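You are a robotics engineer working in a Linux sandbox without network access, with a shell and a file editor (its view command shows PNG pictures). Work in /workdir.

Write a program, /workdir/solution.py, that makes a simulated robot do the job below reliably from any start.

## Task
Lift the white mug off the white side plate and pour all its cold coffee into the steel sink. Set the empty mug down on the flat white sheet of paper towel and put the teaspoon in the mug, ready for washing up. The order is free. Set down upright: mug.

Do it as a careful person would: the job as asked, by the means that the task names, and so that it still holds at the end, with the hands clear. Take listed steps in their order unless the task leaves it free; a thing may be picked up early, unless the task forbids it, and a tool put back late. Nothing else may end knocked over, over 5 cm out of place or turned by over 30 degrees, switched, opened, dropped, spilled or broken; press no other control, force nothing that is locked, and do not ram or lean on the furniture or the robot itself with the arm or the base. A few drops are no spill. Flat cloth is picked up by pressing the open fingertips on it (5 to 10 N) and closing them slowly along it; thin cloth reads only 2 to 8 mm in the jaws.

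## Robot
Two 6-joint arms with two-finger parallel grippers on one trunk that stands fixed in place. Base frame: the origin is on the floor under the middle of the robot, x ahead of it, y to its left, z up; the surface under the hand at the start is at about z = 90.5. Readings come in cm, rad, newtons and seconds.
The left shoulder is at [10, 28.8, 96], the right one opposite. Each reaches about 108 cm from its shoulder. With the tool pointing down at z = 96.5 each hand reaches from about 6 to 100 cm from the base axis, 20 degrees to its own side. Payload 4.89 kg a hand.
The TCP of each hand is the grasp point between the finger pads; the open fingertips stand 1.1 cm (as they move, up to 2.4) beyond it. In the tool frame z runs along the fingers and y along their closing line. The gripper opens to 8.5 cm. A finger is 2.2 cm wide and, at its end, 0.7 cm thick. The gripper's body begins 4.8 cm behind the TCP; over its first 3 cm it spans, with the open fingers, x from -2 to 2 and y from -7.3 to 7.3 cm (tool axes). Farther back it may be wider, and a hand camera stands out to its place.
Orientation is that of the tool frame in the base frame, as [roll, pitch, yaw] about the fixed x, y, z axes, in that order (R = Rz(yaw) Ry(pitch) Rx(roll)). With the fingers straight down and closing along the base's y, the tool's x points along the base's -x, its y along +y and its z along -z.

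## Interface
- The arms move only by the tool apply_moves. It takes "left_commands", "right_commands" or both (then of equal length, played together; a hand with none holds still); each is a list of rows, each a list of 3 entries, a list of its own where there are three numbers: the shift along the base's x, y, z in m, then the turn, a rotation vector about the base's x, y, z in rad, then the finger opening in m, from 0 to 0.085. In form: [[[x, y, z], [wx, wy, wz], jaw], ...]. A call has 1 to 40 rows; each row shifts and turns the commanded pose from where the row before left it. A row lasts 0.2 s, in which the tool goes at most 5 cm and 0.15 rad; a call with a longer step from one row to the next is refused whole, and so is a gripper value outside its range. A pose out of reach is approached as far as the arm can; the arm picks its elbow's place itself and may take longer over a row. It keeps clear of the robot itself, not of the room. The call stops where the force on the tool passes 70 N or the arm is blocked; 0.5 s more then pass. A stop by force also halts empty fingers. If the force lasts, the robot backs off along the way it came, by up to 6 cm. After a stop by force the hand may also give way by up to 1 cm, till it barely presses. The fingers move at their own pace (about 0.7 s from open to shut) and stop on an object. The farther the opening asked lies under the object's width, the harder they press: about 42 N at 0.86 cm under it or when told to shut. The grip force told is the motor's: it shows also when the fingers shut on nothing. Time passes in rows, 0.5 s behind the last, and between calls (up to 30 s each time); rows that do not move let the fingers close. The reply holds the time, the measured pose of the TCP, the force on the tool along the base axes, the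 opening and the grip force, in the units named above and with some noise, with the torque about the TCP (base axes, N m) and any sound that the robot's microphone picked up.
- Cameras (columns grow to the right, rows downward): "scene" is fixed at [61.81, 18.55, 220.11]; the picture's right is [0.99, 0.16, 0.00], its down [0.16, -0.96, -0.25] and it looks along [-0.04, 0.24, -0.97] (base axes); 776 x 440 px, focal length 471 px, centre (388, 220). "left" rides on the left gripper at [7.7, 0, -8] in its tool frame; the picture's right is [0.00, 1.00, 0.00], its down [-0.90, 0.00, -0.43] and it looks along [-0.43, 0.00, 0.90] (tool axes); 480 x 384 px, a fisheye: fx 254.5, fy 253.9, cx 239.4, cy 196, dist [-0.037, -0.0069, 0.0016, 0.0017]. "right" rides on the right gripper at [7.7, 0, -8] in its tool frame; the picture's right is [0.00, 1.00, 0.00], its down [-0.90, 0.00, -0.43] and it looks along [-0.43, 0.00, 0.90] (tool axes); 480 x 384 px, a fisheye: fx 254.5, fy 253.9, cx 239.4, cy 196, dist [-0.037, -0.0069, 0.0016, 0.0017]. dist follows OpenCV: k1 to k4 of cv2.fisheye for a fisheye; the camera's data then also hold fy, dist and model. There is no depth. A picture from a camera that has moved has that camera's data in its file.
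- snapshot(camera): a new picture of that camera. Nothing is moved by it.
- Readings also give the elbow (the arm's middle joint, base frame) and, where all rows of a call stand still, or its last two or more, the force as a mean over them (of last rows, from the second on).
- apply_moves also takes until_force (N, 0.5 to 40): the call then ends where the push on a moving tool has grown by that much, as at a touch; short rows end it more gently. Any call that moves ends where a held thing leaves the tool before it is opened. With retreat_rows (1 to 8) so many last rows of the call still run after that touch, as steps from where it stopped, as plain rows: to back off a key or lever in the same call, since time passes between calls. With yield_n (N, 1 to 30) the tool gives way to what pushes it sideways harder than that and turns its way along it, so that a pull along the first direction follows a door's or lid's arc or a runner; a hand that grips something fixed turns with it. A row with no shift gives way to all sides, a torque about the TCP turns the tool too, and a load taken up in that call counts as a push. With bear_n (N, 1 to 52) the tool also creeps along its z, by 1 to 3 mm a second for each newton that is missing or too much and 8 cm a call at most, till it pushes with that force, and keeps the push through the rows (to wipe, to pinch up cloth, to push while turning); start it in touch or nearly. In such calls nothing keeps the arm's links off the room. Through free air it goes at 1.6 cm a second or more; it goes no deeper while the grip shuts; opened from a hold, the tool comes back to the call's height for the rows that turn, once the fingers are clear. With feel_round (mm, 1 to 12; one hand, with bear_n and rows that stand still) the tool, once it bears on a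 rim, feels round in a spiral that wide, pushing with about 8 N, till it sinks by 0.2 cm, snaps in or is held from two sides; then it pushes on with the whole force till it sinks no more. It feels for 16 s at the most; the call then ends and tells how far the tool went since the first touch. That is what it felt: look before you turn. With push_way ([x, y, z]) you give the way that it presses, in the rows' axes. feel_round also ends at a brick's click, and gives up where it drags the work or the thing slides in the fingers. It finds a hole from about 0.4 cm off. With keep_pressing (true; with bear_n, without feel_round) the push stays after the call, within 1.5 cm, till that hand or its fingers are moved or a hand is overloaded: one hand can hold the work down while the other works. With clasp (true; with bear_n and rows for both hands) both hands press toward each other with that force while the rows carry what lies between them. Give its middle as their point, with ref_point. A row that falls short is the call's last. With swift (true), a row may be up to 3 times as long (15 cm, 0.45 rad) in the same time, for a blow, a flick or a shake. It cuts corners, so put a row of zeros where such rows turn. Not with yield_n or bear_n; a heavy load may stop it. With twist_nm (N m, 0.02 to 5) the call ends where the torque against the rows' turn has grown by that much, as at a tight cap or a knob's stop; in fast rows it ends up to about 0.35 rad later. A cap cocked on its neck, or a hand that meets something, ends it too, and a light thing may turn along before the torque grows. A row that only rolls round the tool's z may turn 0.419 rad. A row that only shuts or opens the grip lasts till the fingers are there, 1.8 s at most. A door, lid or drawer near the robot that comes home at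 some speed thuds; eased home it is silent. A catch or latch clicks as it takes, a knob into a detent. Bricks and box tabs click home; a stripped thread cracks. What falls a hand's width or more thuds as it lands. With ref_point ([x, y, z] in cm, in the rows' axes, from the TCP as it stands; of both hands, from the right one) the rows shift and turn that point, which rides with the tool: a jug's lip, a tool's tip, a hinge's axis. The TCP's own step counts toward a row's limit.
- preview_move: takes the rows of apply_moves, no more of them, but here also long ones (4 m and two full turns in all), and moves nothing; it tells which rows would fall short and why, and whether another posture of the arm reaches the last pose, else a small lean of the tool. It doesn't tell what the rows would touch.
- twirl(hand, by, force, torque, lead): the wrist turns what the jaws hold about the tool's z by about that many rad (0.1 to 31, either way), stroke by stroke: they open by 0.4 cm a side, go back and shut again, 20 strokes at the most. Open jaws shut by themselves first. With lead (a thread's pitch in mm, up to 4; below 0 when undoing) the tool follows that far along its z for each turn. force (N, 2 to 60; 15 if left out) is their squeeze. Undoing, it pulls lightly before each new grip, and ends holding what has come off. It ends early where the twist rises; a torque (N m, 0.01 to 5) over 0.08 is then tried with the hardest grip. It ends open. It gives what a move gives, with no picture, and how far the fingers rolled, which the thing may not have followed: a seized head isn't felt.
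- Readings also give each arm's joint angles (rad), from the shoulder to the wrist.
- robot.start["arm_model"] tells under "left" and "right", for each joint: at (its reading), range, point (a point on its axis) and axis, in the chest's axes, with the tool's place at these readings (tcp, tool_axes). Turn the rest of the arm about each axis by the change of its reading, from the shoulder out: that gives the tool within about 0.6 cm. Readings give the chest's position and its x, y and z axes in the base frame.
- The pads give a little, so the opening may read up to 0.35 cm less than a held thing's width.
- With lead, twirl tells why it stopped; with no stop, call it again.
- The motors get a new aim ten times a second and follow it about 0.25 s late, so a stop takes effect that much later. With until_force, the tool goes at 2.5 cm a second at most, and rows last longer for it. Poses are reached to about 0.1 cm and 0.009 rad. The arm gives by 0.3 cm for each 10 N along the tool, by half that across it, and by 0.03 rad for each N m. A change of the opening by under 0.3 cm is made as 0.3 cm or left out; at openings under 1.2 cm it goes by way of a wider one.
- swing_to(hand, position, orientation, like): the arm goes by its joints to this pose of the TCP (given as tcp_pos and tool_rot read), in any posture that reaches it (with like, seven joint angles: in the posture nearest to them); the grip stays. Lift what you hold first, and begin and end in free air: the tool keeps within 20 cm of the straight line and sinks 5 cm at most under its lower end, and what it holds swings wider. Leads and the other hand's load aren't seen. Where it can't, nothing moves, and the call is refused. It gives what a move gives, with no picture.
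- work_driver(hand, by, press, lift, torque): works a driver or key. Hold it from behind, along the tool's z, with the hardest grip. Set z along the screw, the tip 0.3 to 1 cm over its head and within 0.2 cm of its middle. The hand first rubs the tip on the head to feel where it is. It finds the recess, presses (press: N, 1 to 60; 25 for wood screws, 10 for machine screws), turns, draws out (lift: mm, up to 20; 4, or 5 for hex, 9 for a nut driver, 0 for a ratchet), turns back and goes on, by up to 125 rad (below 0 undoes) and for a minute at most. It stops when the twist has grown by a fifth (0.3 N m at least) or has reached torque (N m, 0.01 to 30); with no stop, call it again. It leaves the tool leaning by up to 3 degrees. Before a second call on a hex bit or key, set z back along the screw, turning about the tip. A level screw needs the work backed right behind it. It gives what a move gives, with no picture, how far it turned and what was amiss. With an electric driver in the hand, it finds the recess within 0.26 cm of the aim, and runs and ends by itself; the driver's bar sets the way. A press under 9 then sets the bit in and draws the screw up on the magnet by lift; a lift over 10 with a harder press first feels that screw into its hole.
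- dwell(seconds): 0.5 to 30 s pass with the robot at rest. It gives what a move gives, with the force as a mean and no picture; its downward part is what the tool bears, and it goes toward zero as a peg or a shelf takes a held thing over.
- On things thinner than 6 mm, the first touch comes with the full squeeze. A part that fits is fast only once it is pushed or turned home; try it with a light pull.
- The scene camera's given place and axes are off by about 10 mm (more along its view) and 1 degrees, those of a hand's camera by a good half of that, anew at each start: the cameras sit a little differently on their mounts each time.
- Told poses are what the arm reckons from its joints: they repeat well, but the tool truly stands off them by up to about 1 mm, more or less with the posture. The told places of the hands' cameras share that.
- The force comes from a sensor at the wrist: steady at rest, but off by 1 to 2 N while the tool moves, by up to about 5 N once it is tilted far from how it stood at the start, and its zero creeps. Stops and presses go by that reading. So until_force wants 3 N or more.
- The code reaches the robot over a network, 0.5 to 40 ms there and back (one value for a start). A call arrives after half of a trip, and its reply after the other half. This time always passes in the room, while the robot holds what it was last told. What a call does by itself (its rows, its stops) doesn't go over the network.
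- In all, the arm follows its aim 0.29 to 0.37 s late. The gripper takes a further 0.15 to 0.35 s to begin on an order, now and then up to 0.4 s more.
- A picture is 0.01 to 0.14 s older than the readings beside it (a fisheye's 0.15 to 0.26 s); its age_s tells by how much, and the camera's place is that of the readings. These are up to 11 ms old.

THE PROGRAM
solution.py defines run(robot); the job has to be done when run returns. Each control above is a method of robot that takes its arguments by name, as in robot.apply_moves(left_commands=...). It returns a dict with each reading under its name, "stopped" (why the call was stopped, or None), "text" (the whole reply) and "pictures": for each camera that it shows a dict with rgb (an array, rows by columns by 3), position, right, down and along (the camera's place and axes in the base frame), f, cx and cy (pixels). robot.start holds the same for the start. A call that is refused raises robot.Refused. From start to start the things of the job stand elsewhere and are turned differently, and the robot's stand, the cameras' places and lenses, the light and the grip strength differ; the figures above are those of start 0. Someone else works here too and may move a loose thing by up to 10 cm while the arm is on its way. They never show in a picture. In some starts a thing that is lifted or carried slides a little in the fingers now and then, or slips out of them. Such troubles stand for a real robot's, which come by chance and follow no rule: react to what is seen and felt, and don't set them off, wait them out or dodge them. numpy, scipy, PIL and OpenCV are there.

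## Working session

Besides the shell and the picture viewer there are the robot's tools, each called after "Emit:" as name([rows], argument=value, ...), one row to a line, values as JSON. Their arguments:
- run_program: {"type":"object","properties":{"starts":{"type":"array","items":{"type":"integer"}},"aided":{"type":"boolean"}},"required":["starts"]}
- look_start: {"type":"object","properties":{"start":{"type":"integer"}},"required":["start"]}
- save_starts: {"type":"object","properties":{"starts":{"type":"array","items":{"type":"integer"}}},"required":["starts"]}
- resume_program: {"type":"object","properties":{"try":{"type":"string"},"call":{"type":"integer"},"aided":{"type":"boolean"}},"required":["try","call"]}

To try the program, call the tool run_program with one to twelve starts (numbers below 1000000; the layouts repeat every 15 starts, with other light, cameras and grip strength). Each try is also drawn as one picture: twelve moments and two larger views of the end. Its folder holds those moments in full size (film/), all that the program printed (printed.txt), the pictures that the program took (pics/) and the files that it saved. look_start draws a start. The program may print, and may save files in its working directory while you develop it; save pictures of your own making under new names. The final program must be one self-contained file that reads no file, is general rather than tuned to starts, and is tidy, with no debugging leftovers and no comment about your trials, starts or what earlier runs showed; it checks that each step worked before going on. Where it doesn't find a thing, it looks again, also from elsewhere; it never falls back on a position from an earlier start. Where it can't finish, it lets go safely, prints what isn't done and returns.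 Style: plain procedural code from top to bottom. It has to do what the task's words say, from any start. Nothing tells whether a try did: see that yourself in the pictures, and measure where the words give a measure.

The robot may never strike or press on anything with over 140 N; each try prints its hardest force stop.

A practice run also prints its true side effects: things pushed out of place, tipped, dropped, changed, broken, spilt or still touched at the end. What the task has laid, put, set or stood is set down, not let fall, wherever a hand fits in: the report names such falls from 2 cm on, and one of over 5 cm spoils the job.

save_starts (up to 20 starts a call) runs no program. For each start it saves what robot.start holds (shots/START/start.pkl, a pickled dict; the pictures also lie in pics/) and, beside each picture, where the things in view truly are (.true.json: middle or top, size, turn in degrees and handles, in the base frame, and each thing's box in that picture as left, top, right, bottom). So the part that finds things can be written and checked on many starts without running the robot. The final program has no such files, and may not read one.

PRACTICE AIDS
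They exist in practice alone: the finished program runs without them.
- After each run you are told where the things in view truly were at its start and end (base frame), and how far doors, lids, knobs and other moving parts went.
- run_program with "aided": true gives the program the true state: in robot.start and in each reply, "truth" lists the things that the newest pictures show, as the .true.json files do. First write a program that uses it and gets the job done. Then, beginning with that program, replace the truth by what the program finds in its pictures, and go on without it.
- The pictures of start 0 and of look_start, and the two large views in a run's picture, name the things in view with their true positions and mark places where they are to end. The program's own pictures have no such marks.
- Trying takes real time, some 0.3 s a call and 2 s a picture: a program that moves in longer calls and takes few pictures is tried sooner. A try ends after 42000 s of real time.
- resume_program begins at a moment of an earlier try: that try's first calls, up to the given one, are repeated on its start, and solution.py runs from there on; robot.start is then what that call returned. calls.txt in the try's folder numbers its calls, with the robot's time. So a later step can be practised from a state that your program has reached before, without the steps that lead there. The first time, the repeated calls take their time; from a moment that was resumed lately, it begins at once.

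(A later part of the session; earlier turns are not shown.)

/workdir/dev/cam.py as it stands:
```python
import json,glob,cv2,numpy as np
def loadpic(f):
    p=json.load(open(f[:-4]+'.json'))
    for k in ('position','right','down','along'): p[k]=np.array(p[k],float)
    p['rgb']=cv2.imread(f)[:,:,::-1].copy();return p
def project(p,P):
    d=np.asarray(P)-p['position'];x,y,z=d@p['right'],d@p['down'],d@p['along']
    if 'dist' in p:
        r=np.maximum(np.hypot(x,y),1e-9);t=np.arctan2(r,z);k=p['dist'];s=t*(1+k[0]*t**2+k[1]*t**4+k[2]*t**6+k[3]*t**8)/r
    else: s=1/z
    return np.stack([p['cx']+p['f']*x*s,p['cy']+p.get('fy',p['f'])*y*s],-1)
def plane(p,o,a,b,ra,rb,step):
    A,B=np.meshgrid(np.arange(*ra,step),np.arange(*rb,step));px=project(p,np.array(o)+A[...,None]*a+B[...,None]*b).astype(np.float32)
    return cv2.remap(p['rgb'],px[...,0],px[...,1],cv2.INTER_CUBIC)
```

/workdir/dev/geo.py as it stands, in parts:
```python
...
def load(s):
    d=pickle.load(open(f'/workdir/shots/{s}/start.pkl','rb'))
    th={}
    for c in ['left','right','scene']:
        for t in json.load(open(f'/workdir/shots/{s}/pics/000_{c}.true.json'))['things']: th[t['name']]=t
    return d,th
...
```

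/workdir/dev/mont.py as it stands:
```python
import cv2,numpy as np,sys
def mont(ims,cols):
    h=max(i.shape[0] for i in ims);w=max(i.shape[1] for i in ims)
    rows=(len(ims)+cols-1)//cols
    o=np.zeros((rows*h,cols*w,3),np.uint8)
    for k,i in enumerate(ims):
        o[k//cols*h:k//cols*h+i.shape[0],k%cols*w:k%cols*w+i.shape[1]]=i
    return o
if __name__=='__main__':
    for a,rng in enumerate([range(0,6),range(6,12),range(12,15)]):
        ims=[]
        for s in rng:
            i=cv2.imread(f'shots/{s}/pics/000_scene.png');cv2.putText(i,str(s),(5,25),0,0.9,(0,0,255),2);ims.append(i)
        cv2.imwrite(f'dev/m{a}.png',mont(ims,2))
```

View /workdir/dev/m0.png

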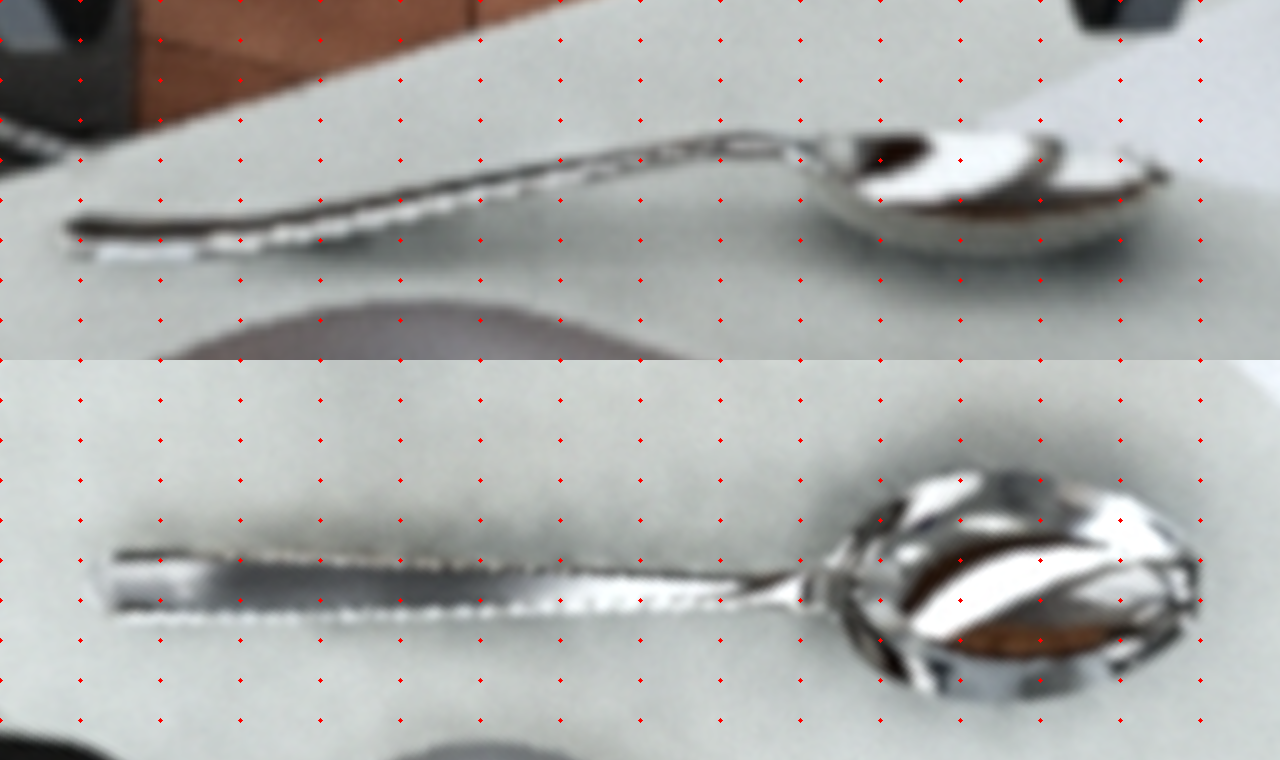

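```bash
cd /workdir
cd dev; python3 - <<'E'
from cam import *
from geo import U,V
fs=sorted(glob.glob('../runs/003_start0/pics/*left.png'))
a=plane(loadpic(fs[1]),[0,0,90.5],U,-V,(-65,15),(-120,-45),.1)
b=plane(loadpic('../shots/12/pics/000_left.png'),[0,0,90.5],U,-V,(-65,15),(-120,-45),.1)
o=np.hstack([a,b])[:,:,::-1].copy()
for i in range(50,1600,100):
    for j in range(0,750,100): cv2.circle(o,(i,j),2,(0,0,255),-1)
cv2.imwrite('m0.png',o)
E
cd ..; cat > dev/aided.py <<'E'
import json,pickle
import numpy as np, cv2
from scipy.spatial.transform import Rotation as Rot
UP=np.array([0,0,1.])
U=np.array([1,-1,0])/2**.5;V=np.array([1,1,0])/2**.5
S={}
def flat(h): return np.array([np.cos(np.radians(h)),np.sin(np.radians(h)),0])
def tool(head,pitch):
    p=np.radians(pitch);f=flat(head)
    z=f*np.cos(p)-UP*np.sin(p);x=f*np.sin(p)+UP*np.cos(p);return np.c_[x,np.cross(z,x),z]
def pose():
    r=S['r'];return np.array(r['left_tcp_pos'],float),Rot.from_euler('xyz',r['left_tool_rot']).as_matrix()
def angles():
    R=pose()[1];f=np.cross(UP,R[:,1])*-1
    h=np.degrees(np.arctan2(f[1],f[0]));h+=360*round((S['h']-h)/360)
    return h,np.degrees(np.arctan2(-R[2,2],R[2,0]))%360
def learn(r):
    for t in r.get('truth',[]) or []:
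        n=t['name']
        if n=='mug' and abs(t['yaw']+45)<1.5 and np.array(t['centre'])@V>95: continue
        o=S['truth'].get(n)
        if o and n in('paper towel','teaspoon','side plate','mug') and S['held']!=n and np.linalg.norm(np.subtract(o['centre'],t['centre']))>.45: print('   MOVED',n,o['centre'],o.get('yaw'),'->',t['centre'],t.get('yaw'))
        S['truth'][n]=t
def note(r,tag=''):
    S['r']=r;learn(r)
    extra=[l[:100] for l in r['text'].split('\n') if not l.startswith(('left','right','time_s','chest','stopped'))]
    if tag or r['stopped'] or extra: S['log'].append(' '.join(map(str,[tag,r['time_s'],r['left_tcp_pos'],'F',r['left_contact_force'],'w',r['left_gripper_width'],r['left_grasp_force'],np.degrees(r['left_joint angles'])[[0,1,3,4,5,6]].round().astype(int).tolist(),(r['stopped'] or '')[:70],*extra])))
    if (r['stopped'] and 'as much as was asked' not in r['stopped']) or extra: print(S['log'][-1])
    return r
def follow(robot,poses,tag='',**kw):
    p,R=pose();rows=[]
    for P,h,t in poses:
        Q=tool(h,t);rows.append([((P-p)/100).tolist(),Rot.from_matrix(Q@R.T).as_rotvec().tolist(),S['jaw']/100]);p,R=P,Q
    for i in range(0,len(rows),40):
        r=note(robot.apply_moves(left_commands=rows[i:i+40],**kw),tag);S['h']=poses[min(i+39,len(rows)-1)][1]
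        if r['stopped']: break
    return r
def move(robot,P,h=None,t=None,jaw=None,v=18,w=33,tag='',**kw):
    p,_=pose();h0,t0=angles();h=h0 if h is None else h;t=t0 if t is None else t
    if jaw is not None: S['jaw']=jaw
    P=np.array(P,float)
    n=max(2,int(np.ceil(1.5*max(np.linalg.norm(P-p)/v,np.hypot(h-h0,t-t0)/w)/.2)))
    s=np.arange(1,n+1)/n;s=s*s*(3-2*s)
    return follow(robot,[(p+(P-p)*k,h0+(h-h0)*k,t0+(t-t0)*k) for k in s],tag,**kw)
def grip(robot,jaw,tag='grip'):
    S['jaw']=jaw
    return note(robot.apply_moves(left_commands=[[[0,0,0],[0,0,0],jaw/100]]*3),tag)
def snap(robot,tag,c='left'):
    r=robot.snapshot(camera=c);learn(r)
    p=dict(r['pictures'][c]);p.update(tag=tag,tcp=pose(),truth=dict(S['truth']),width=S['r']['left_gripper_width'],time=S['r']['time_s']);S['pics'].append(p)
    if S['held']:
        t=S['truth'][S['held']];P,R=pose();S['log'].append(f"   inhand {tag} {(R.T@(t['centre']-P)).round(1)} tilt {t['tilt']} yaw-h {(t['yaw']-angles()[0])%360:.0f} w {S['r']['left_gripper_width']}")
def look(robot,target,dist,h,t,tag):
    R=tool(h,t);move(robot,target-R@(np.array([7.7,0,-8])+dist*np.array([-.43,0,.903])),h,t);snap(robot,tag)
def mug():
    m=S['truth']['mug'];c=np.array(m['centre'])-1.9*flat(m['yaw']);c[2]=m['foot_top_z'][1];return c,m['yaw']
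def run(robot):
    S.update(truth={},jaw=8.5,h=180,held=None,pics=[],log=[]);note(robot.start,'start')
    try: job(robot)
    finally:
        pickle.dump(S['pics'],open('views.pkl','wb'));open('log.txt','w').write('\n'.join(S['log']))
def job(robot):
    T=S['truth']
    for c in ('scene','left'): S['pics'].append(dict(robot.start['pictures'][c],tag='start_'+c,tcp=pose(),truth=dict(T)))
    tw=np.array(T['paper towel']['centre']);sk=np.array(T['kitchen sink']['centre'])-V*5.5;sk[2]=90.5
    look(robot,tw,33,200,100,'tw0')
    look(robot,tw-V*5,33,135,70,'tw1')
    look(robot,sk+U*6-V*4,46,60,62,'sink')
    look(robot,tw-V*5,34,45,62,'tw2')
    m,y=mug();look(robot,m,24,45,62,'mug0')
    for _ in range(3):
        m,y=mug();h=(y+180)%360;look(robot,m,18,h,58,'mug1')
        if np.linalg.norm(mug()[0]-m)<.3: break
    for _ in range(3):
        m,y=mug();h=(y+180)%360;g=m-UP*1.9
        move(robot,g-flat(h)*6+UP*5,h,45);move(robot,g-flat(h)*5,h,45);snap(robot,'mug2')
        if np.linalg.norm(mug()[0]-m)<.3: break
    move(robot,g,v=4,until_force=8,tag='in');snap(robot,'mug3')
    grip(robot,0);S['held']='mug';snap(robot,'held0')
    move(robot,g+UP*2.8,v=4,tag='lift');snap(robot,'held1')
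    tw=np.array(T['paper towel']['centre'])
    move(robot,tw+UP*12,95,v=10,w=20,tag='carry');snap(robot,'held2')
    lip=sk+U*6-V*5;H=147;loc=tool(0,45).T@np.array([3.9,0,1.9])
    def at(t): return lip+UP*(13.9-11.9*min(1,t/70))-tool(H,45+t)@loc,H,45+t
    move(robot,*at(0),v=10,w=20,tag='sink');snap(robot,'held3')
    follow(robot,[at(t) for t in np.linspace(0,75,36)[1:]],'tilt');snap(robot,'tilt75')
    follow(robot,[at(t) for t in np.linspace(75,120,31)[1:]],'tilt');note(robot.dwell(seconds=2),'dw');snap(robot,'tilt120')
    follow(robot,[at(t) for t in np.linspace(120,70,12)[1:]],'back');snap(robot,'back70')
    follow(robot,[at(t) for t in np.linspace(70,0,15)[1:]],'back');snap(robot,'back0')
    tw=np.array(T['paper towel']['centre'])
    move(robot,tw+UP*13-V*10,45,45,v=12,w=25,tag='tw');snap(robot,'tw3')
    tw=np.array(T['paper towel']['centre'])
    move(robot,tw+UP*11+V*1.5,135,45,v=12,w=25,tag='tw');snap(robot,'tw4')
    move(robot,tw+UP*7.5+V*1.5,v=1.5,until_force=4,tag='down');grip(robot,8.5);S['held']=None;snap(robot,'down')
    move(robot,pose()[0]-flat(135)*5+UP*3,v=5);move(robot,pose()[0]+UP*5)
    look(robot,mug()[0],19,135,64,'set0')
    def spoon():
        t=T['teaspoon'];c=np.array(t['centre']);c[2]=90.5;return c,t['yaw']
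    c,y=spoon();look(robot,c,28,135,70,'sp0')
    c,y=spoon();h=float(np.clip(y%360,18,350));tilt=60
    if (tw-c)@flat(y)<-6 and abs((tw-c)@flat(y+90))<8: tilt=85
    for _ in range(3):
        c,y=spoon();h=y%360
        if h<14 or h>352: h=14 if h<14 else 352
        R=tool(h,tilt);g=c-flat(y)*2.6-R@[-1.1,0,2.36]
        move(robot,np.r_[g[:2],107],h,tilt,jaw=3,tag='over');snap(robot,'sp1')
        move(robot,g+UP*3.5,h,tilt,v=8,until_force=10,tag='near');snap(robot,'sp2')
        if np.linalg.norm(spoon()[0]-c)>.3: continue
        move(robot,g+UP*.8,v=5);move(robot,g-UP*.6,v=1,until_force=4,tag='touch');snap(robot,'sp3')
        move(robot,pose()[0]+UP*.15,tag='off');grip(robot,0);S['held']='teaspoon';snap(robot,'sp4')
        r=move(robot,pose()[0]+UP*3,v=5,tag='lift');snap(robot,'sp5')
        if r['left_gripper_width']>.2: break
        S['held']=None;print('missed')
    loc=R.T@(flat(h)*9.6+UP*.9)+[-1.1,0,2.36]
    move(robot,np.r_[pose()[0][:2],108],v=10)
    m,_=mug();P=tilt+70;H=180
    move(robot,m+UP*2.5-tool(H,P)@loc,H,P,tag='above');snap(robot,'ins0');snap(robot,'ins0s','scene')
    m,_=mug()
    move(robot,m-UP*2-tool(H,P)@loc,v=4,until_force=4,tag='ins');snap(robot,'ins1')
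    move(robot,m-UP*8+flat(H)*1.3-tool(H,P)@loc,v=4,until_force=4,tag='ins')
    move(robot,m-UP*10.5+flat(H)*1.5-tool(H,P)@loc,v=1.2,until_force=3,tag='ins');snap(robot,'ins2')
    print('tip at',(pose()[0]+pose()[1]@loc-m).round(2))
    grip(robot,2);S['held']=None;snap(robot,'ins3')
    move(robot,pose()[0]-pose()[1][:,2]*7,v=5)
    move(robot,pose()[0]+UP*5,jaw=8.5)
    look(robot,mug()[0],19,135,64,'end0');look(robot,mug()[0],19,135,90,'end1');snap(robot,'ends','scene');print(T['teaspoon'],T['mug'])
E
cp dev/aided.py solution.py; sed -i 's/v=18,w=33/v=18,w=33/' solution.py
```

```text
(no output)
```

View /workdir/dev/m0.png

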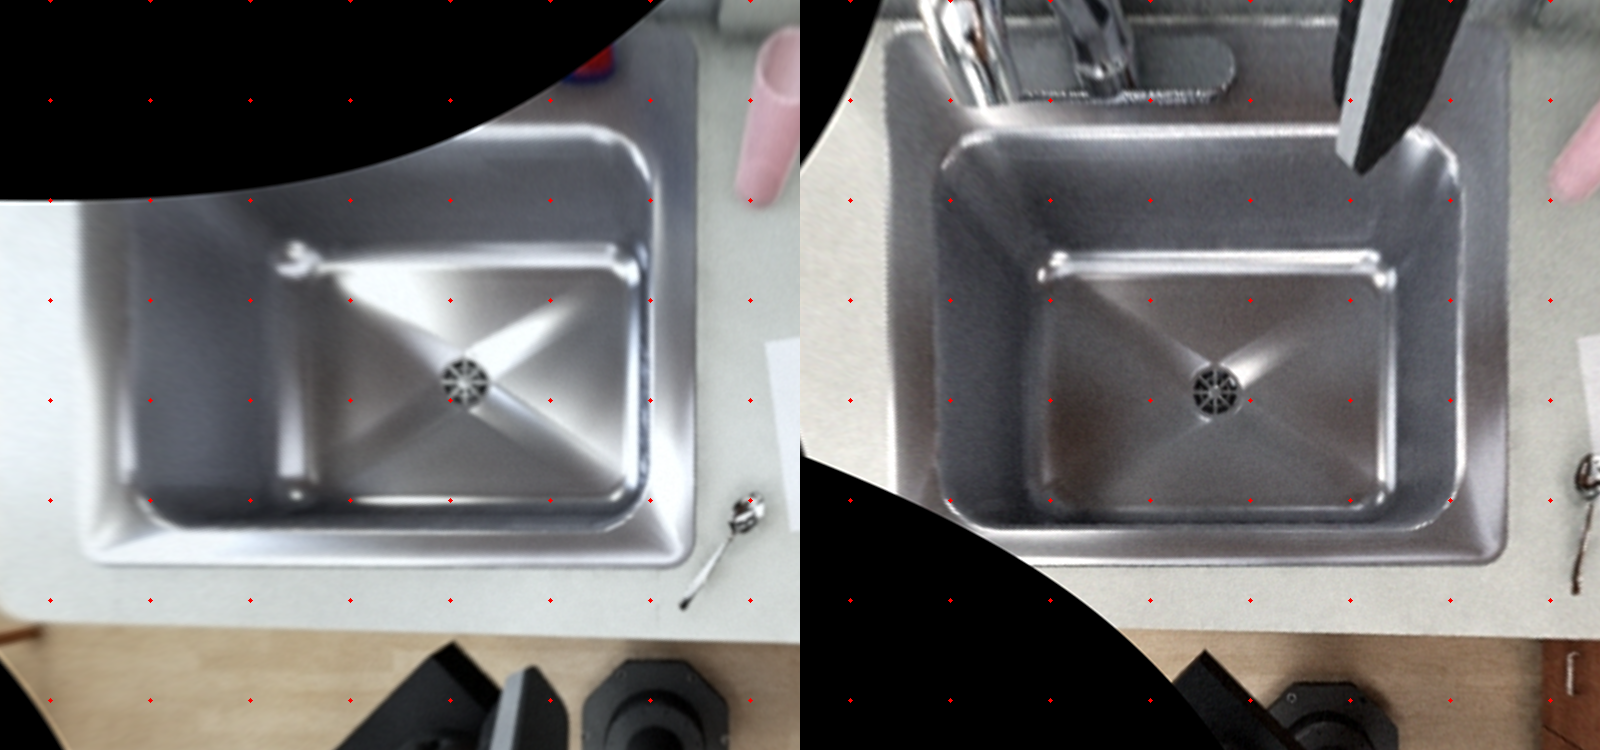

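Emit:
run_program(starts=[0], aided=true)

```text
start 0: the program crashed; ended at 0 s after 1 calls; force stops 0; side effects: none; picture: runs/005_start0/film.png
truly, at the start (base frame, cm): mug middle [85.7, 19.2, 96.4], turned -135.0 degrees; kitchen sink middle [45.3, 82.1, 70.8], turned -45.0 degrees; paper towel middle [70.7, 38.9, 90.5], its own corners [[68.8, 52.2, 90.5], [57.4, 37.0, 90.5], [72.6, 25.6, 90.5], [84.0, 40.8, 90.5]], 100% lying open; teaspoon middle [50.8, 40.7, 91.2], turned 11.0 degrees; copier copy key middle [41.0, -48.1, 110.2], slid to -0.0 (shut 0.0, open 0.2); copier scan key middle [37.9, -51.3, 110.2], slid to -0.0 (shut 0.0, open 0.2); copier clean key middle [40.2, -47.3, 107.0], slid to -0.0 (shut 0.0, open 0.2); copier stop key middle [37.0, -50.5, 107.0], slid to -0.0 (shut 0.0, open 0.2); copier lid middle [61.5, -56.4, 116.4], turned to -0.0 degrees (shut 0.0, open 43.0); copier ink door middle [30.9, -57.6, 100.9], turned to 0.0 degrees (shut 0.0, open 105.0); copier middle [57.2, -58.6, 101.9], turned -135.0 degrees; ink cartridge middle [35.7, -62.6, 100.3], turned -135.0 degrees; copier paper drawer middle [53.5, -54.9, 93.3], slid to 0.0 (shut 0.0, open 28.0); paper stack middle [56.6, -58.0, 92.9], turned -135.0 degrees
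truly, at the end (base frame, cm): mug middle [85.7, 19.2, 96.4], turned -135.0 degrees; kitchen sink middle [45.3, 82.1, 70.8], turned -45.0 degrees; paper towel middle [70.7, 38.9, 90.5], its own corners [[68.8, 52.2, 90.5], [57.4, 37.0, 90.5], [72.6, 25.6, 90.5], [84.0, 40.8, 90.5]], 100% lying open; teaspoon middle [50.8, 40.7, 91.2], turned 11.0 degrees; copier copy key middle [41.0, -48.1, 110.2], slid to -0.0 (shut 0.0, open 0.2); copier scan key middle [37.9, -51.3, 110.2], slid to -0.0 (shut 0.0, open 0.2); copier clean key middle [40.2, -47.3, 107.0], slid to -0.0 (shut 0.0, open 0.2); copier stop key middle [37.0, -50.5, 107.0], slid to -0.0 (shut 0.0, open 0.2); copier lid middle [61.5, -56.4, 116.4], turned to -0.0 degrees (shut 0.0, open 43.0); copier ink door middle [30.9, -57.6, 100.9], turned to 0.0 degrees (shut 0.0, open 105.0); copier middle [57.2, -58.6, 101.9], turned -135.0 degrees; ink cartridge middle [35.7, -62.6, 100.3], turned -135.0 degrees; copier paper drawer middle [53.5, -54.9, 93.3], slid to 0.0 (shut 0.0, open 28.0); paper stack middle [56.6, -58.0, 92.9], turned -135.0 degrees
truly, parts that move: copier copy key slides from 0 (shut) to 2 (open) mm: -0 at the start, -0 to -0 on the way, -0 at the end; copier scan key slides from 0 (shut) to 2 (open) mm: -0 at the start, -0 to -0 on the way, -0 at the end; copier clean key slides from 0 (shut) to 2 (open) mm: -0 at the start, -0 to -0 on the way, -0 at the end; copier stop key slides from 0 (shut) to 2 (open) mm: -0 at the start, -0 to -0 on the way, -0 at the end; copier lid turns from 0 (shut) to 43 (open) degrees: -0 at the start, -0 to -0 on the way, -0 at the end; copier ink door turns from 0 (shut) to 105 (open) degrees: 0 at the start, 0 to 0 on the way, 0 at the end; copier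 paper drawer slides from 0 (shut) to 280 (open) mm: 0 at the start, 0 to 0 on the way, 0 at the end
Traceback (most recent call last):
  File "solution.py", line 59, in run
    try: job(robot)
         ~~~^^^^^^^
  File "solution.py", line 66, in job
    look(robot,tw,33,200,100,'tw0')
    ~~~~^^^^^^^^^^^^^^^^^^^^^^^^^^^
  File "solution.py", line 54, in look
    R=tool(h,t);move(robot,target-R@(np.array([7.7,0,-8])+dist*np.array([-.43,0,.903])),h,t);snap(robot,tag)
                ~~~~^^^^^^^^^^^^^^^^^^^^^^^^^^^^^^^^^^^^^^^^^^^^^^^^^^^^^^^^^^^^^^^^^^^^^^^^
  File "solution.py", line 44, in move
    return follow(robot,[(p+(P-p)*k,h0+(h-h0)*k,t0+(t-t0)*k) for k in s],tag,**kw)
  File "solution.py", line 35, in follow
    r=note(robot.apply_moves(left_commands=rows[i:i+40],**kw),tag);S['h']=poses[min(i+39,len(rows)-1)][1]
           ~~~~~~~~~~~~~~~~~^^^^^^^^^^^^^^^^^^^^^^^^^^^^^^^^^
Refused: row 1 steps farther than a row can; nothing moved
```

```bash
cd /workdir; sed -i 's/f=np.cross(UP,R\[:,1\])\*-1/f=np.cross(UP,R[:,1])/; s/lip=sk+U\*6-V\*5/lip=sk+U*7-V*2.5/' dev/aided.py; cp dev/aided.py solution.py
```

```text
(no output)
```

Emit:
run_program(starts=[0], aided=true)

```text
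start 0: the program ran to its end; ended at 143 s after 77 calls; force stops 0; side effects: none; picture: runs/006_start0/film.png
truly, at the start (base frame, cm): mug middle [85.7, 19.2, 96.4], turned -135.0 degrees; kitchen sink middle [45.3, 82.1, 70.8], turned -45.0 degrees; paper towel middle [70.7, 38.9, 90.5], its own corners [[68.8, 52.2, 90.5], [57.4, 37.0, 90.5], [72.6, 25.6, 90.5], [84.0, 40.8, 90.5]], 100% lying open; teaspoon middle [50.8, 40.7, 91.2], turned 11.0 degrees; copier copy key middle [41.0, -48.1, 110.2], slid to -0.0 (shut 0.0, open 0.2); copier scan key middle [37.9, -51.3, 110.2], slid to -0.0 (shut 0.0, open 0.2); copier clean key middle [40.2, -47.3, 107.0], slid to -0.0 (shut 0.0, open 0.2); copier stop key middle [37.0, -50.5, 107.0], slid to -0.0 (shut 0.0, open 0.2); copier lid middle [61.5, -56.4, 116.4], turned to -0.0 degrees (shut 0.0, open 43.0); copier ink door middle [30.9, -57.6, 100.9], turned to 0.0 degrees (shut 0.0, open 105.0); copier middle [57.2, -58.6, 101.9], turned -135.0 degrees; ink cartridge middle [35.7, -62.6, 100.3], turned -135.0 degrees; copier paper drawer middle [53.5, -54.9, 93.3], slid to 0.0 (shut 0.0, open 28.0); paper stack middle [56.6, -58.0, 92.9], turned -135.0 degrees
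truly, at the end (base frame, cm): mug middle [71.9, 40.0, 95.8], turned -43.0 degrees; kitchen sink middle [45.3, 82.1, 70.8], turned -45.0 degrees; paper towel middle [70.6, 39.0, 90.5], its own corners [[68.7, 52.3, 90.5], [57.3, 37.1, 90.5], [72.4, 25.7, 90.5], [83.9, 40.9, 90.5]], 100% lying open; teaspoon middle [72.2, 41.5, 97.7], turned 152.0 degrees; copier copy key middle [41.0, -48.1, 110.2], slid to -0.0 (shut 0.0, open 0.2); copier scan key middle [37.9, -51.3, 110.2], slid to -0.0 (shut 0.0, open 0.2); copier clean key middle [40.2, -47.3, 107.0], slid to -0.0 (shut 0.0, open 0.2); copier stop key middle [37.0, -50.5, 107.0], slid to -0.0 (shut 0.0, open 0.2); copier lid middle [61.5, -56.4, 116.4], turned to -0.0 degrees (shut 0.0, open 43.0); tumbler middle [79.2, 63.7, 96.3], turned -135.0 degrees; paper towel roll middle [92.1, 59.6, 105.7], turned -135.0 degrees; paper towel stand middle [92.1, 59.6, 108.8], turned -135.0 degrees; mug middle [98.9, 39.7, 95.8], turned -45.0 degrees; copier ink door middle [30.9, -57.6, 100.9], turned to 0.0 degrees (shut 0.0, open 105.0); side plate middle [87.0, 20.5, 91.5], turned -135.0 degrees; copier middle [57.2, -58.6, 101.9], turned -135.0 degrees
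truly, parts that move: copier copy key slides from 0 (shut) to 2 (open) mm: -0 at the start, -0 to -0 on the way, -0 at the end; copier scan key slides from 0 (shut) to 2 (open) mm: -0 at the start, -0 to -0 on the way, -0 at the end; copier clean key slides from 0 (shut) to 2 (open) mm: -0 at the start, -0 to -0 on the way, -0 at the end; copier stop key slides from 0 (shut) to 2 (open) mm: -0 at the start, -0 to -0 on the way, -0 at the end; copier lid turns from 0 (shut) to 43 (open) degrees: -0 at the start, -0 to -0 on the way, -0 at the end; copier ink door turns from 0 (shut) to 105 (open) degrees: 0 at the start, 0 to 0 on the way, 0 at the end; copier paper drawer slides from 0 (shut) to 280 (open) mm: 0 at the start, 0 to 0 on the way, 0 at the end; kitchen sink faucet lever turns from 0 (shut) to 28 (open) degrees: -0 at the start, -0 to -0 on the way, -0 at the end
tip at [-1.44  0.04 -9.63]
{'name': 'teaspoon', 'centre': [72.2, 41.5, 97.7], 'size': [14.0, 2.9, 1.4], 'yaw': 152.0, 'tilt': 100, 'foot_top_z': [90.6, 104.7], 'handles': [[72.9, 41.1, 99.4]]} {'name': 'mug', 'centre': [71.9, 40.0, 95.8], 'size': [11.7, 7.8, 10.5], 'yaw': -43.0, 'tilt': 0, 'foot_top_z': [90.5, 101.0], 'handles': [[75.6, 36.5, 96.5]]}
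```

```bash
cd /workdir; ls runs/006*; tail -32 runs/006*/log.txt | cut -c1-150; cat > dev/vm.py <<'E'
import sys,glob,cv2,pickle,numpy as np
from mont import mont
def views(run): return pickle.load(open(glob.glob(f'/workdir/runs/{run}*/views.pkl')[0],'rb'))
if __name__=='__main__':
    # vm.py runs(comma) cols scale tags...
    cols=int(sys.argv[2]);sc=float(sys.argv[3]);ims=[]
    for run in sys.argv[1].split(','):
        for p in views(run):
            if p['tag'] in sys.argv[4:]:
                i=cv2.resize(np.ascontiguousarray(p['rgb'][:,:,::-1]),(int(480*sc),int(384*sc)),interpolation=cv2.INTER_AREA);cv2.putText(i,run+p['tag'],(3,14),0,.5,(0,0,255),1);ims.append(i)
    cv2.imwrite('/workdir/dev/m0.png',mont(ims,cols))
E
cd dev; python3 vm.py 006 4 .8 tw0 tw1 sink tw2 tilt120 back70 tw3 tw4 set0 sp0 sp2 sp5 ins0 ins2 end0 end1
```

```text
calls.txt
film
film.png
log.txt
pics
printed.txt
solution.py
views.pkl
tilt 50.1 [46.94, 69.97, 95.83] F [0.6, 0.6, -5.4] w 7.76 41.7 [-65, 2, 120, 117, 60, -100] 
   inhand tilt75 [-4.4  0.   1.9] tilt 71 yaw-h 180 w 7.76
tilt 56.8 [44.34, 71.58, 96.81] F [1.7, 2.2, -3.1] w 7.76 42.6 [-83, 13, 118, 73, 30, -152] 
dw 59.3 [44.35, 71.57, 96.82] F [1.9, 2.1, -3.1] w 7.76 41.8 [-83, 13, 118, 73, 30, -152] 
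   inhand tilt120 [-4.3 -0.   1.9] tilt 116 yaw-h 360 w 7.76
back 62.2 [47.25, 69.84, 95.51] F [0.6, 0.7, -3.8] w 7.76 42.0 [-63, 2, 120, 119, 65, -96] 
   inhand back70 [-4.2  0.1  2.2] tilt 62 yaw-h 180 w 7.76
back 65.7 [47.88, 69.31, 102.56] F [0.1, 0.8, -0.5] w 7.76 41.5 [-31, 15, 94, 86, 129, -55] 
   inhand back0 [-4.1  0.1  2.2] tilt 8 yaw-h 180 w 7.76
tw 72.6 [63.6, 31.88, 103.38] F [1.3, 2.0, -4.7] w 7.76 41.6 [11, 11, 114, 154, 126, -134] 
   inhand tw3 [-4.1  0.1  2.2] tilt 8 yaw-h 180 w 7.76
tw 78.7 [71.7, 39.92, 101.49] F [0.2, 1.2, -0.9] w 7.76 41.5 [1, 46, 46, 56, 120, -35] 
   inhand tw4 [-4.5 -0.   2.5] tilt 10 yaw-h 180 w 7.76
down 80.7 [71.68, 39.98, 100.93] F [0.6, 1.1, -0.2] w 7.76 41.5 [1, 46, 47, 57, 120, -35] stopped in row 7 (left hand): the force on the tool changed 
grip 82.4 [71.68, 39.99, 100.92] F [0.1, 1.3, 2.4] w 8.52 0.1 [1, 46, 47, 57, 120, -35] 
over 96.8 [48.29, 39.66, 107.09] F [0.7, 1.0, -1.8] w 2.96 0.1 [-14, -24, 131, 136, 92, -175] 
near 97.9 [48.31, 39.66, 106.76] F [1.1, 0.9, -1.4] w 2.96 0.0 [-14, -24, 132, 137, 93, -175] 
touch 105.2 [48.08, 40.0, 93.05] F [1.0, 0.7, 1.1] w 2.96 0.1 [-14, -10, 147, 167, 92, -175] stopped in row 9 (left hand): the force on the tool chang
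off 106.3 [48.08, 40.01, 93.05] F [1.1, 1.0, -0.7] w 2.96 0.0 [-14, -10, 147, 167, 92, -175] 
grip 108.0 [48.06, 39.96, 93.14] F [1.4, 0.1, -0.3] w 0.28 36.5 [-14, -10, 147, 167, 92, -175] 
   inhand sp4 [1.6 0.3 2.8] tilt 89 yaw-h 349 w 0.28
lift 109.7 [48.04, 39.95, 96.04] F [0.7, 0.6, -2.1] w 0.28 36.4 [-14, -14, 144, 160, 93, -175] 
   inhand sp5 [1.6 0.3 2.8] tilt 88 yaw-h 351 w 0.28
above 120.8 [72.2, 41.4, 113.47] F [0.9, 1.2, -2.1] w 0.28 36.6 [-15, 5, 103, 148, 81, -11] 
   inhand ins0 [1.6 0.3 3. ] tilt 98 yaw-h 333 w 0.28
   inhand ins0s [1.6 0.3 3. ] tilt 98 yaw-h 333 w 0.28
ins 123.8 [72.31, 41.3, 108.83] F [0.8, 1.1, -1.6] w 0.28 36.9 [-14, 8, 108, 155, 81, -11] 
   inhand ins1 [1.5 0.3 3. ] tilt 98 yaw-h 333 w 0.28
ins 127.3 [70.92, 41.23, 102.97] F [1.5, 1.0, -2.0] w 0.28 37.0 [-15, 10, 115, 164, 81, -11] 
ins 130.4 [70.84, 41.35, 101.28] F [1.1, 0.7, -1.5] w 0.28 36.5 [-15, 12, 116, 167, 81, -11] stopped in row 13 (left hand): the force on the tool chan
   inhand ins2 [1.6 0.3 3.1] tilt 99 yaw-h 329 w 0.28
grip 132.1 [70.84, 41.35, 101.28] F [1.1, 0.8, -1.7] w 2.0 0.1 [-15, 12, 116, 167, 81, -11] 
```

View /workdir/dev/m0.png

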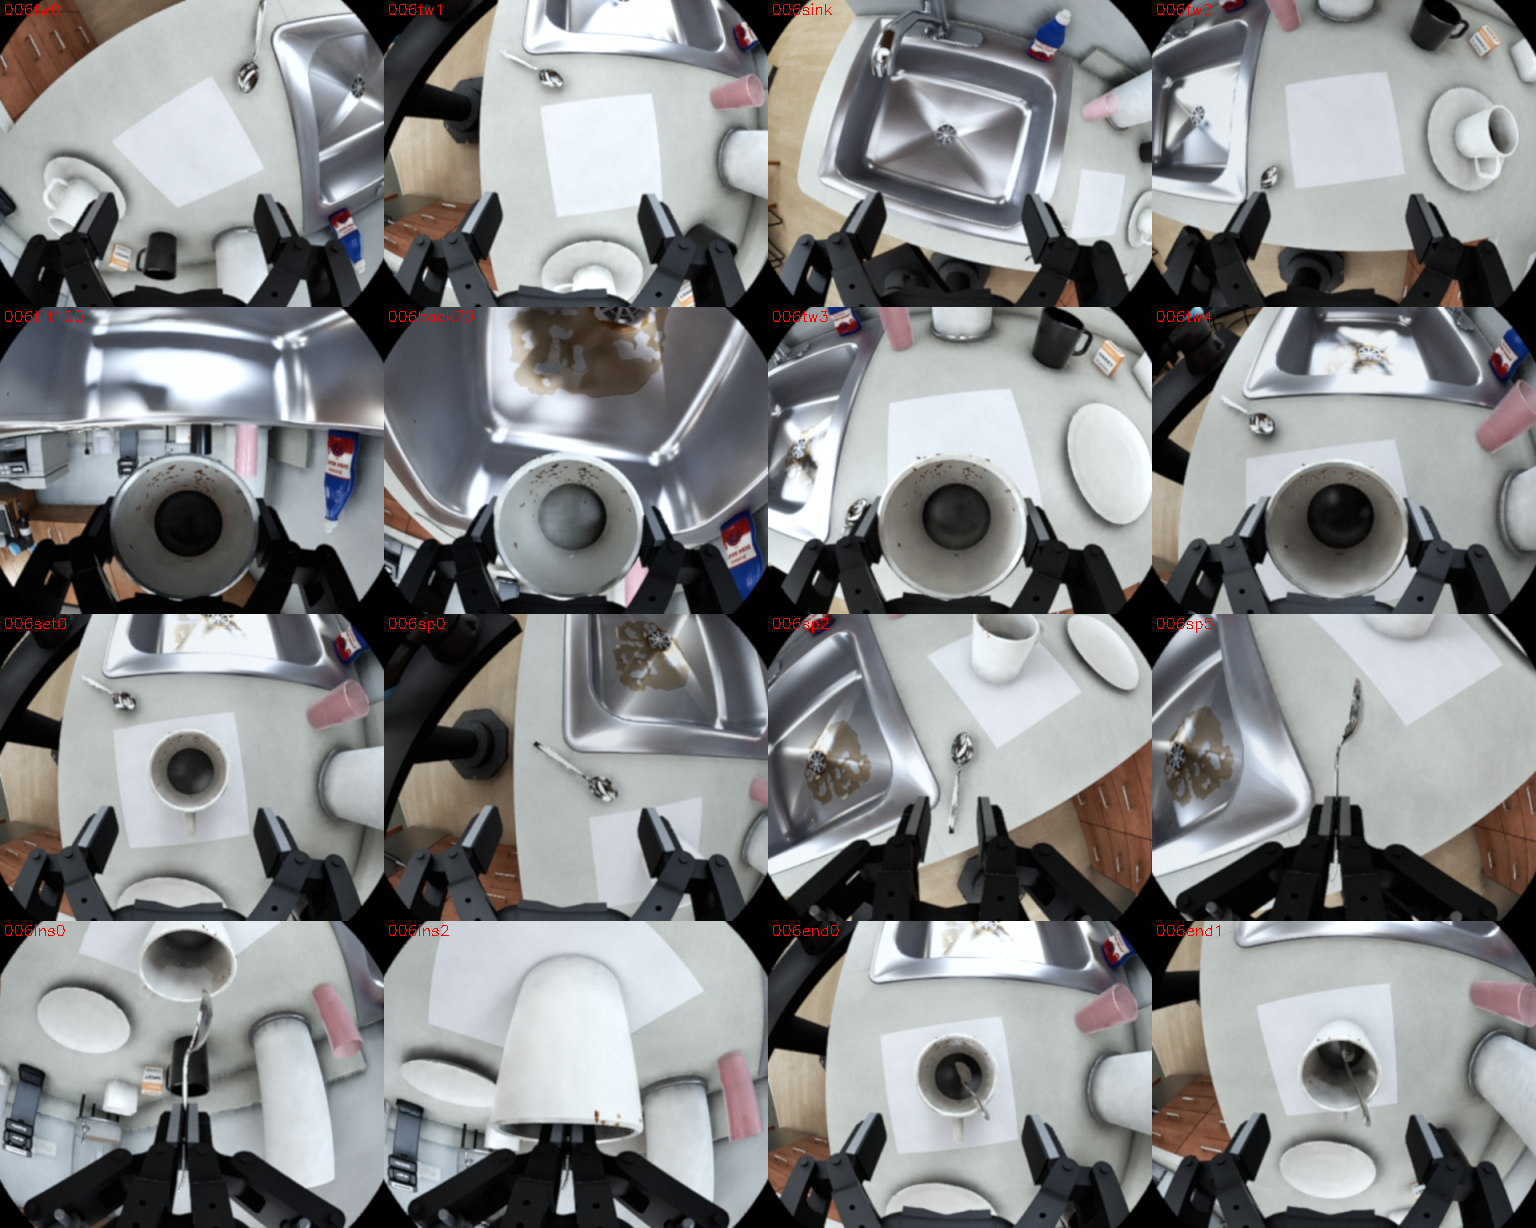

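```bash
cd /workdir; head -14 runs/006*/log.txt | cut -c1-120; python3 - <<'E'
s=open('dev/aided.py').read()
s=s.replace("if not l.startswith(('left','right','time_s','chest','stopped'))]","if not l.startswith(('left_','right_','time_s','chest','stopped','left joints allow'))]")
s=s.replace("if h<14 or h>352: h=14 if h<14 else 352","if h<21 or h>358: h=21 if h<21 else 358")
s=s.replace(";print(T['teaspoon'],T['mug'])",";print('spoon-mug',(T['teaspoon']['centre']-mug()[0]).round(1),'mug-towel',(mug()[0]-T['paper towel']['centre']).round(1))")
s=s.replace("look(robot,c,28,135,70,'sp0')","look(robot,c+flat(135)*2,30,135,68,'sp0')")
open('dev/aided.py','w').write(s);open('solution.py','w').write(s)
E
```

```text
start 0.0 [31.23, 35.68, 132.43] F [0.0, 0.0, 0.0] w 8.52 0.0 [-17, -27, 82, 54, 90, -17] 
in 27.1 [87.04, 20.53, 99.6] F [0.9, 1.1, -2.5] w 8.52 0.0 [16, 45, 66, 136, 128, -128] 
grip 29.4 [87.03, 20.53, 99.64] F [1.3, 1.8, -2.0] w 7.72 41.9 [16, 45, 66, 137, 128, -128] 
   inhand held0 [-3.6 -0.   1. ] tilt 0 yaw-h 180 w 7.72
lift 31.4 [87.07, 20.51, 102.51] F [0.9, 1.5, -6.3] w 7.72 42.1 [16, 43, 64, 133, 128, -128] 
   inhand held1 [-3.6  0.   1.1] tilt 0 yaw-h 180 w 7.72
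carry 35.9 [70.7, 38.88, 102.51] F [0.9, 1.1, -4.3] w 7.72 41.7 [6, 29, 78, 97, 134, -75] 
   inhand held2 [-3.7  0.   1. ] tilt 0 yaw-h 180 w 7.72
sink 42.4 [47.84, 69.5, 102.49] F [0.1, 0.7, -1.6] w 7.76 42.0 [-31, 16, 94, 86, 129, -55] 
   inhand held3 [-4.2  0.   1.8] tilt 4 yaw-h 180 w 7.76
tilt 50.1 [46.94, 69.97, 95.83] F [0.6, 0.6, -5.4] w 7.76 41.7 [-65, 2, 120, 117, 60, -100] 
   inhand tilt75 [-4.4  0.   1.9] tilt 71 yaw-h 180 w 7.76
tilt 56.8 [44.34, 71.58, 96.81] F [1.7, 2.2, -3.1] w 7.76 42.6 [-83, 13, 118, 73, 30, -152] 
dw 59.3 [44.35, 71.57, 96.82] F [1.9, 2.1, -3.1] w 7.76 41.8 [-83, 13, 118, 73, 30, -152] 
```

Emit:
run_program(starts=[2,4,8,9], aided=true)

```text
start 2: the program ran to its end; ended at 142 s after 77 calls; force stops 0; side effects: none; picture: runs/007_start2/film.png
truly, at the start (base frame, cm): mug middle [82.1, 22.7, 96.4], turned -135.0 degrees; kitchen sink middle [41.8, 85.6, 70.8], turned -45.0 degrees; paper towel middle [67.2, 42.4, 90.5], its own corners [[65.3, 55.7, 90.5], [53.9, 40.6, 90.5], [69.0, 29.1, 90.5], [80.5, 44.3, 90.5]], 100% lying open; teaspoon middle [52.3, 42.6, 91.2], turned 21.0 degrees
truly, at the end (base frame, cm): mug middle [69.4, 42.2, 95.8], turned -45.0 degrees; kitchen sink middle [41.8, 85.6, 70.8], turned -45.0 degrees; paper towel middle [67.2, 42.4, 90.5], its own corners [[65.3, 55.7, 90.5], [53.9, 40.6, 90.5], [69.0, 29.1, 90.5], [80.5, 44.3, 90.5]], 100% lying open; teaspoon middle [69.6, 43.3, 97.5], turned -179.0 degrees; paper towel roll middle [88.5, 63.1, 105.7], turned -135.0 degrees; tumbler middle [75.6, 67.2, 96.3], turned -135.0 degrees; paper towel stand middle [88.5, 63.1, 108.8], turned -135.0 degrees; mug middle [95.4, 43.2, 95.8], turned -45.0 degrees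; side plate middle [83.4, 24.1, 91.5], turned -135.0 degrees; sweetener box middle [105.4, 34.7, 94.0], turned -105.0 degrees
truly, parts that move: kitchen sink faucet lever turns from 0 (shut) to 28 (open) degrees: -0 at the start, -0 to -0 on the way, -0 at the end; pod coffee maker lid turns from 0 (shut) to 80 (open) degrees: -0 at the start, -0 to -0 on the way, -0 at the end; dispenser spigot lever turns from 0 (shut) to 50 (open) degrees: 0 at the start, 0 to 0 on the way, 0 at the end
 11.5 [37.87, 69.14, 125.39] F [0.3, -1.1, 1.1] w 8.51 0.0 [-58, -26, 104, 106, 92, -175]  left hand out of reach, approached as far as the arm can: row 18 (row 18: joint 6 at its end (1 is a
tip at [-1.46 -0.06 -9.92]
spoon-mug [ 1.5 -0.2 -3.6] mug-towel [ 0.9  1.1 10.6]

start 4: the program ran to its end; ended at 134 s after 77 calls; force stops 0; side effects: none; picture: runs/007_start4/film.png
truly, at the start (base frame, cm): mug middle [89.2, 15.7, 96.4], turned -135.0 degrees; kitchen sink middle [48.9, 78.6, 70.8], turned -45.0 degrees; paper towel middle [74.2, 35.4, 90.5], its own corners [[72.4, 48.7, 90.5], [60.9, 33.5, 90.5], [76.1, 22.1, 90.5], [87.5, 37.2, 90.5]], 100% lying open; teaspoon middle [50.8, 32.1, 91.2], turned 152.0 degrees
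truly, at the end (base frame, cm): mug middle [76.6, 35.1, 95.8], turned -45.0 degrees; kitchen sink middle [48.9, 78.6, 70.8], turned -45.0 degrees; paper towel middle [74.2, 35.4, 90.5], its own corners [[72.4, 48.7, 90.5], [60.9, 33.5, 90.5], [76.1, 22.1, 90.5], [87.5, 37.2, 90.5]], 100% lying open; teaspoon middle [76.7, 36.5, 97.5], turned 180.0 degrees; paper towel roll middle [95.6, 56.0, 105.7], turned -135.0 degrees; tumbler middle [82.7, 60.1, 96.3], turned -135.0 degrees; paper towel stand middle [95.6, 56.0, 108.8], turned -135.0 degrees; mug middle [102.4, 36.2, 95.8], turned -45.0 degrees; side plate middle [90.5, 17.0, 91.5], turned -135.0 degrees; sweetener box middle [112.4, 27.6, 94.0], turned -105.0 degrees
truly, parts that move: kitchen sink faucet lever turns from 0 (shut) to 28 (open) degrees: -0 at the start, -0 to -0 on the way, -0 at the end; dispenser spigot lever turns from 0 (shut) to 50 (open) degrees: 0 at the start, 0 to 0 on the way, 0 at the end
 84.6 [77.33, 34.33, 100.96] F [0.8, 1.0, 0.1] w 8.52 0.0 [4, 69, 1, 33, 118, -31]  left hand out of reach, approached as far as the arm can: row 6 (row 6: joint 3 at its end (1 is at 
 85.5 [77.16, 34.34, 101.52] F [1.0, 0.8, -0.5] w 8.52 0.0 [4, 69, 1, 33, 118, -31]  left hand out of reach, approached as far as the arm can: row 1 (row 1: joint 3 at its end (1 is at 
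tip at [-1.37 -0.05 -9.86]
spoon-mug [ 1.4  0.1 -3.6] mug-towel [ 1.1  1.  10.6]

start 8: the program ran to its end; ended at 147 s after 77 calls; force stops 0; side effects: none; picture: runs/007_start8/film.png
truly, at the start (base frame, cm): mug middle [85.7, 19.2, 96.4], turned -135.0 degrees; kitchen sink middle [45.3, 82.1, 70.8], turned -45.0 degrees; paper towel middle [70.7, 38.9, 90.5], its own corners [[68.8, 52.2, 90.5], [57.4, 37.0, 90.5], [72.6, 25.6, 90.5], [84.0, 40.8, 90.5]], 100% lying open; teaspoon middle [55.4, 42.7, 91.2], turned -55.0 degrees
truly, at the end (base frame, cm): mug middle [73.1, 38.5, 95.8], turned -45.0 degrees; kitchen sink middle [45.3, 82.1, 70.8], turned -45.0 degrees; paper towel middle [70.7, 38.9, 90.5], its own corners [[68.9, 52.2, 90.5], [57.4, 37.0, 90.5], [72.6, 25.6, 90.5], [84.0, 40.7, 90.5]], 100% lying open; teaspoon middle [73.3, 39.9, 97.5], turned -179.0 degrees; paper towel roll middle [92.1, 59.5, 105.7], turned -135.0 degrees; tumbler middle [79.2, 63.6, 96.3], turned -135.0 degrees; paper towel stand middle [92.1, 59.5, 108.8], turned -135.0 degrees; mug middle [98.9, 39.7, 95.8], turned -45.0 degrees; side plate middle [87.0, 20.5, 91.5], turned -135.0 degrees; sweetener box middle [108.9, 31.1, 94.0], turned -105.0 degrees
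truly, parts that move: kitchen sink faucet lever turns from 0 (shut) to 28 (open) degrees: -0 at the start, -0 to -0 on the way, -0 at the end; dispenser spigot lever turns from 0 (shut) to 50 (open) degrees: 0 at the start, 0 to 0 on the way, 0 at the end
tip at [-1.43  0.01 -9.93]
spoon-mug [ 1.5  0.1 -3.6] mug-towel [ 1.1  0.9 10.6]

start 9: the program ran to its end; ended at 149 s after 78 calls; force stops 0; side effects: none; picture: runs/007_start9/film.png
truly, at the start (base frame, cm): mug middle [89.2, 15.7, 96.4], turned -135.0 degrees; kitchen sink middle [48.9, 78.6, 70.8], turned -45.0 degrees; paper towel middle [74.2, 35.4, 90.5], its own corners [[72.4, 48.7, 90.5], [60.9, 33.5, 90.5], [76.1, 22.1, 90.5], [87.5, 37.2, 90.5]], 100% lying open; teaspoon middle [65.1, 23.1, 91.2], turned -30.0 degrees
truly, at the end (base frame, cm): mug middle [76.5, 35.2, 95.8], turned -45.0 degrees; kitchen sink middle [48.9, 78.6, 70.8], turned -45.0 degrees; paper towel middle [74.3, 35.3, 90.5], its own corners [[72.4, 48.7, 90.5], [61.0, 33.5, 90.5], [76.1, 22.0, 90.5], [87.6, 37.2, 90.5]], 100% lying open; teaspoon middle [76.8, 36.5, 97.6], turned -179.0 degrees; tumbler middle [82.7, 60.1, 96.3], turned -135.0 degrees; paper towel roll middle [95.6, 56.0, 105.7], turned -135.0 degrees; paper towel stand middle [95.6, 56.0, 108.8], turned -135.0 degrees; mug middle [102.4, 36.2, 95.8], turned -45.0 degrees; side plate middle [90.5, 17.0, 91.5], turned -135.0 degrees; sweetener box middle [112.4, 27.6, 94.0], turned -105.0 degrees
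truly, parts that move: kitchen sink faucet lever turns from 0 (shut) to 28 (open) degrees: -0 at the start, -0 to -0 on the way, -0 at the end; pod coffee maker lid turns from 0 (shut) to 80 (open) degrees: -0 at the start, -0 to -0 on the way, -0 at the end; dispenser spigot lever turns from 0 (shut) to 50 (open) degrees: 0 at the start, 0 to 0 on the way, 0 at the end
 85.1 [77.23, 34.43, 101.62] F [-0.9, -0.1, -3.2] w 8.51 0.0 [4, 68, 4, 34, 118, -31]  left hand out of reach, approached as far as the arm can: row 6 (row 6: joint 3 at its end (1 is at 
 86.0 [77.05, 34.4, 102.2] F [-0.2, -0.5, -3.1] w 8.51 0.1 [4, 68, 3, 34, 118, -32]  left hand out of reach, approached as far as the arm can: row 1 (row 1: joint 3 at its end (1 is at 
tip at [-1.53 -0.05 -9.87]
spoon-mug [ 1.6 -0.  -3.4] mug-towel [ 0.9  1.2 10.5]
```

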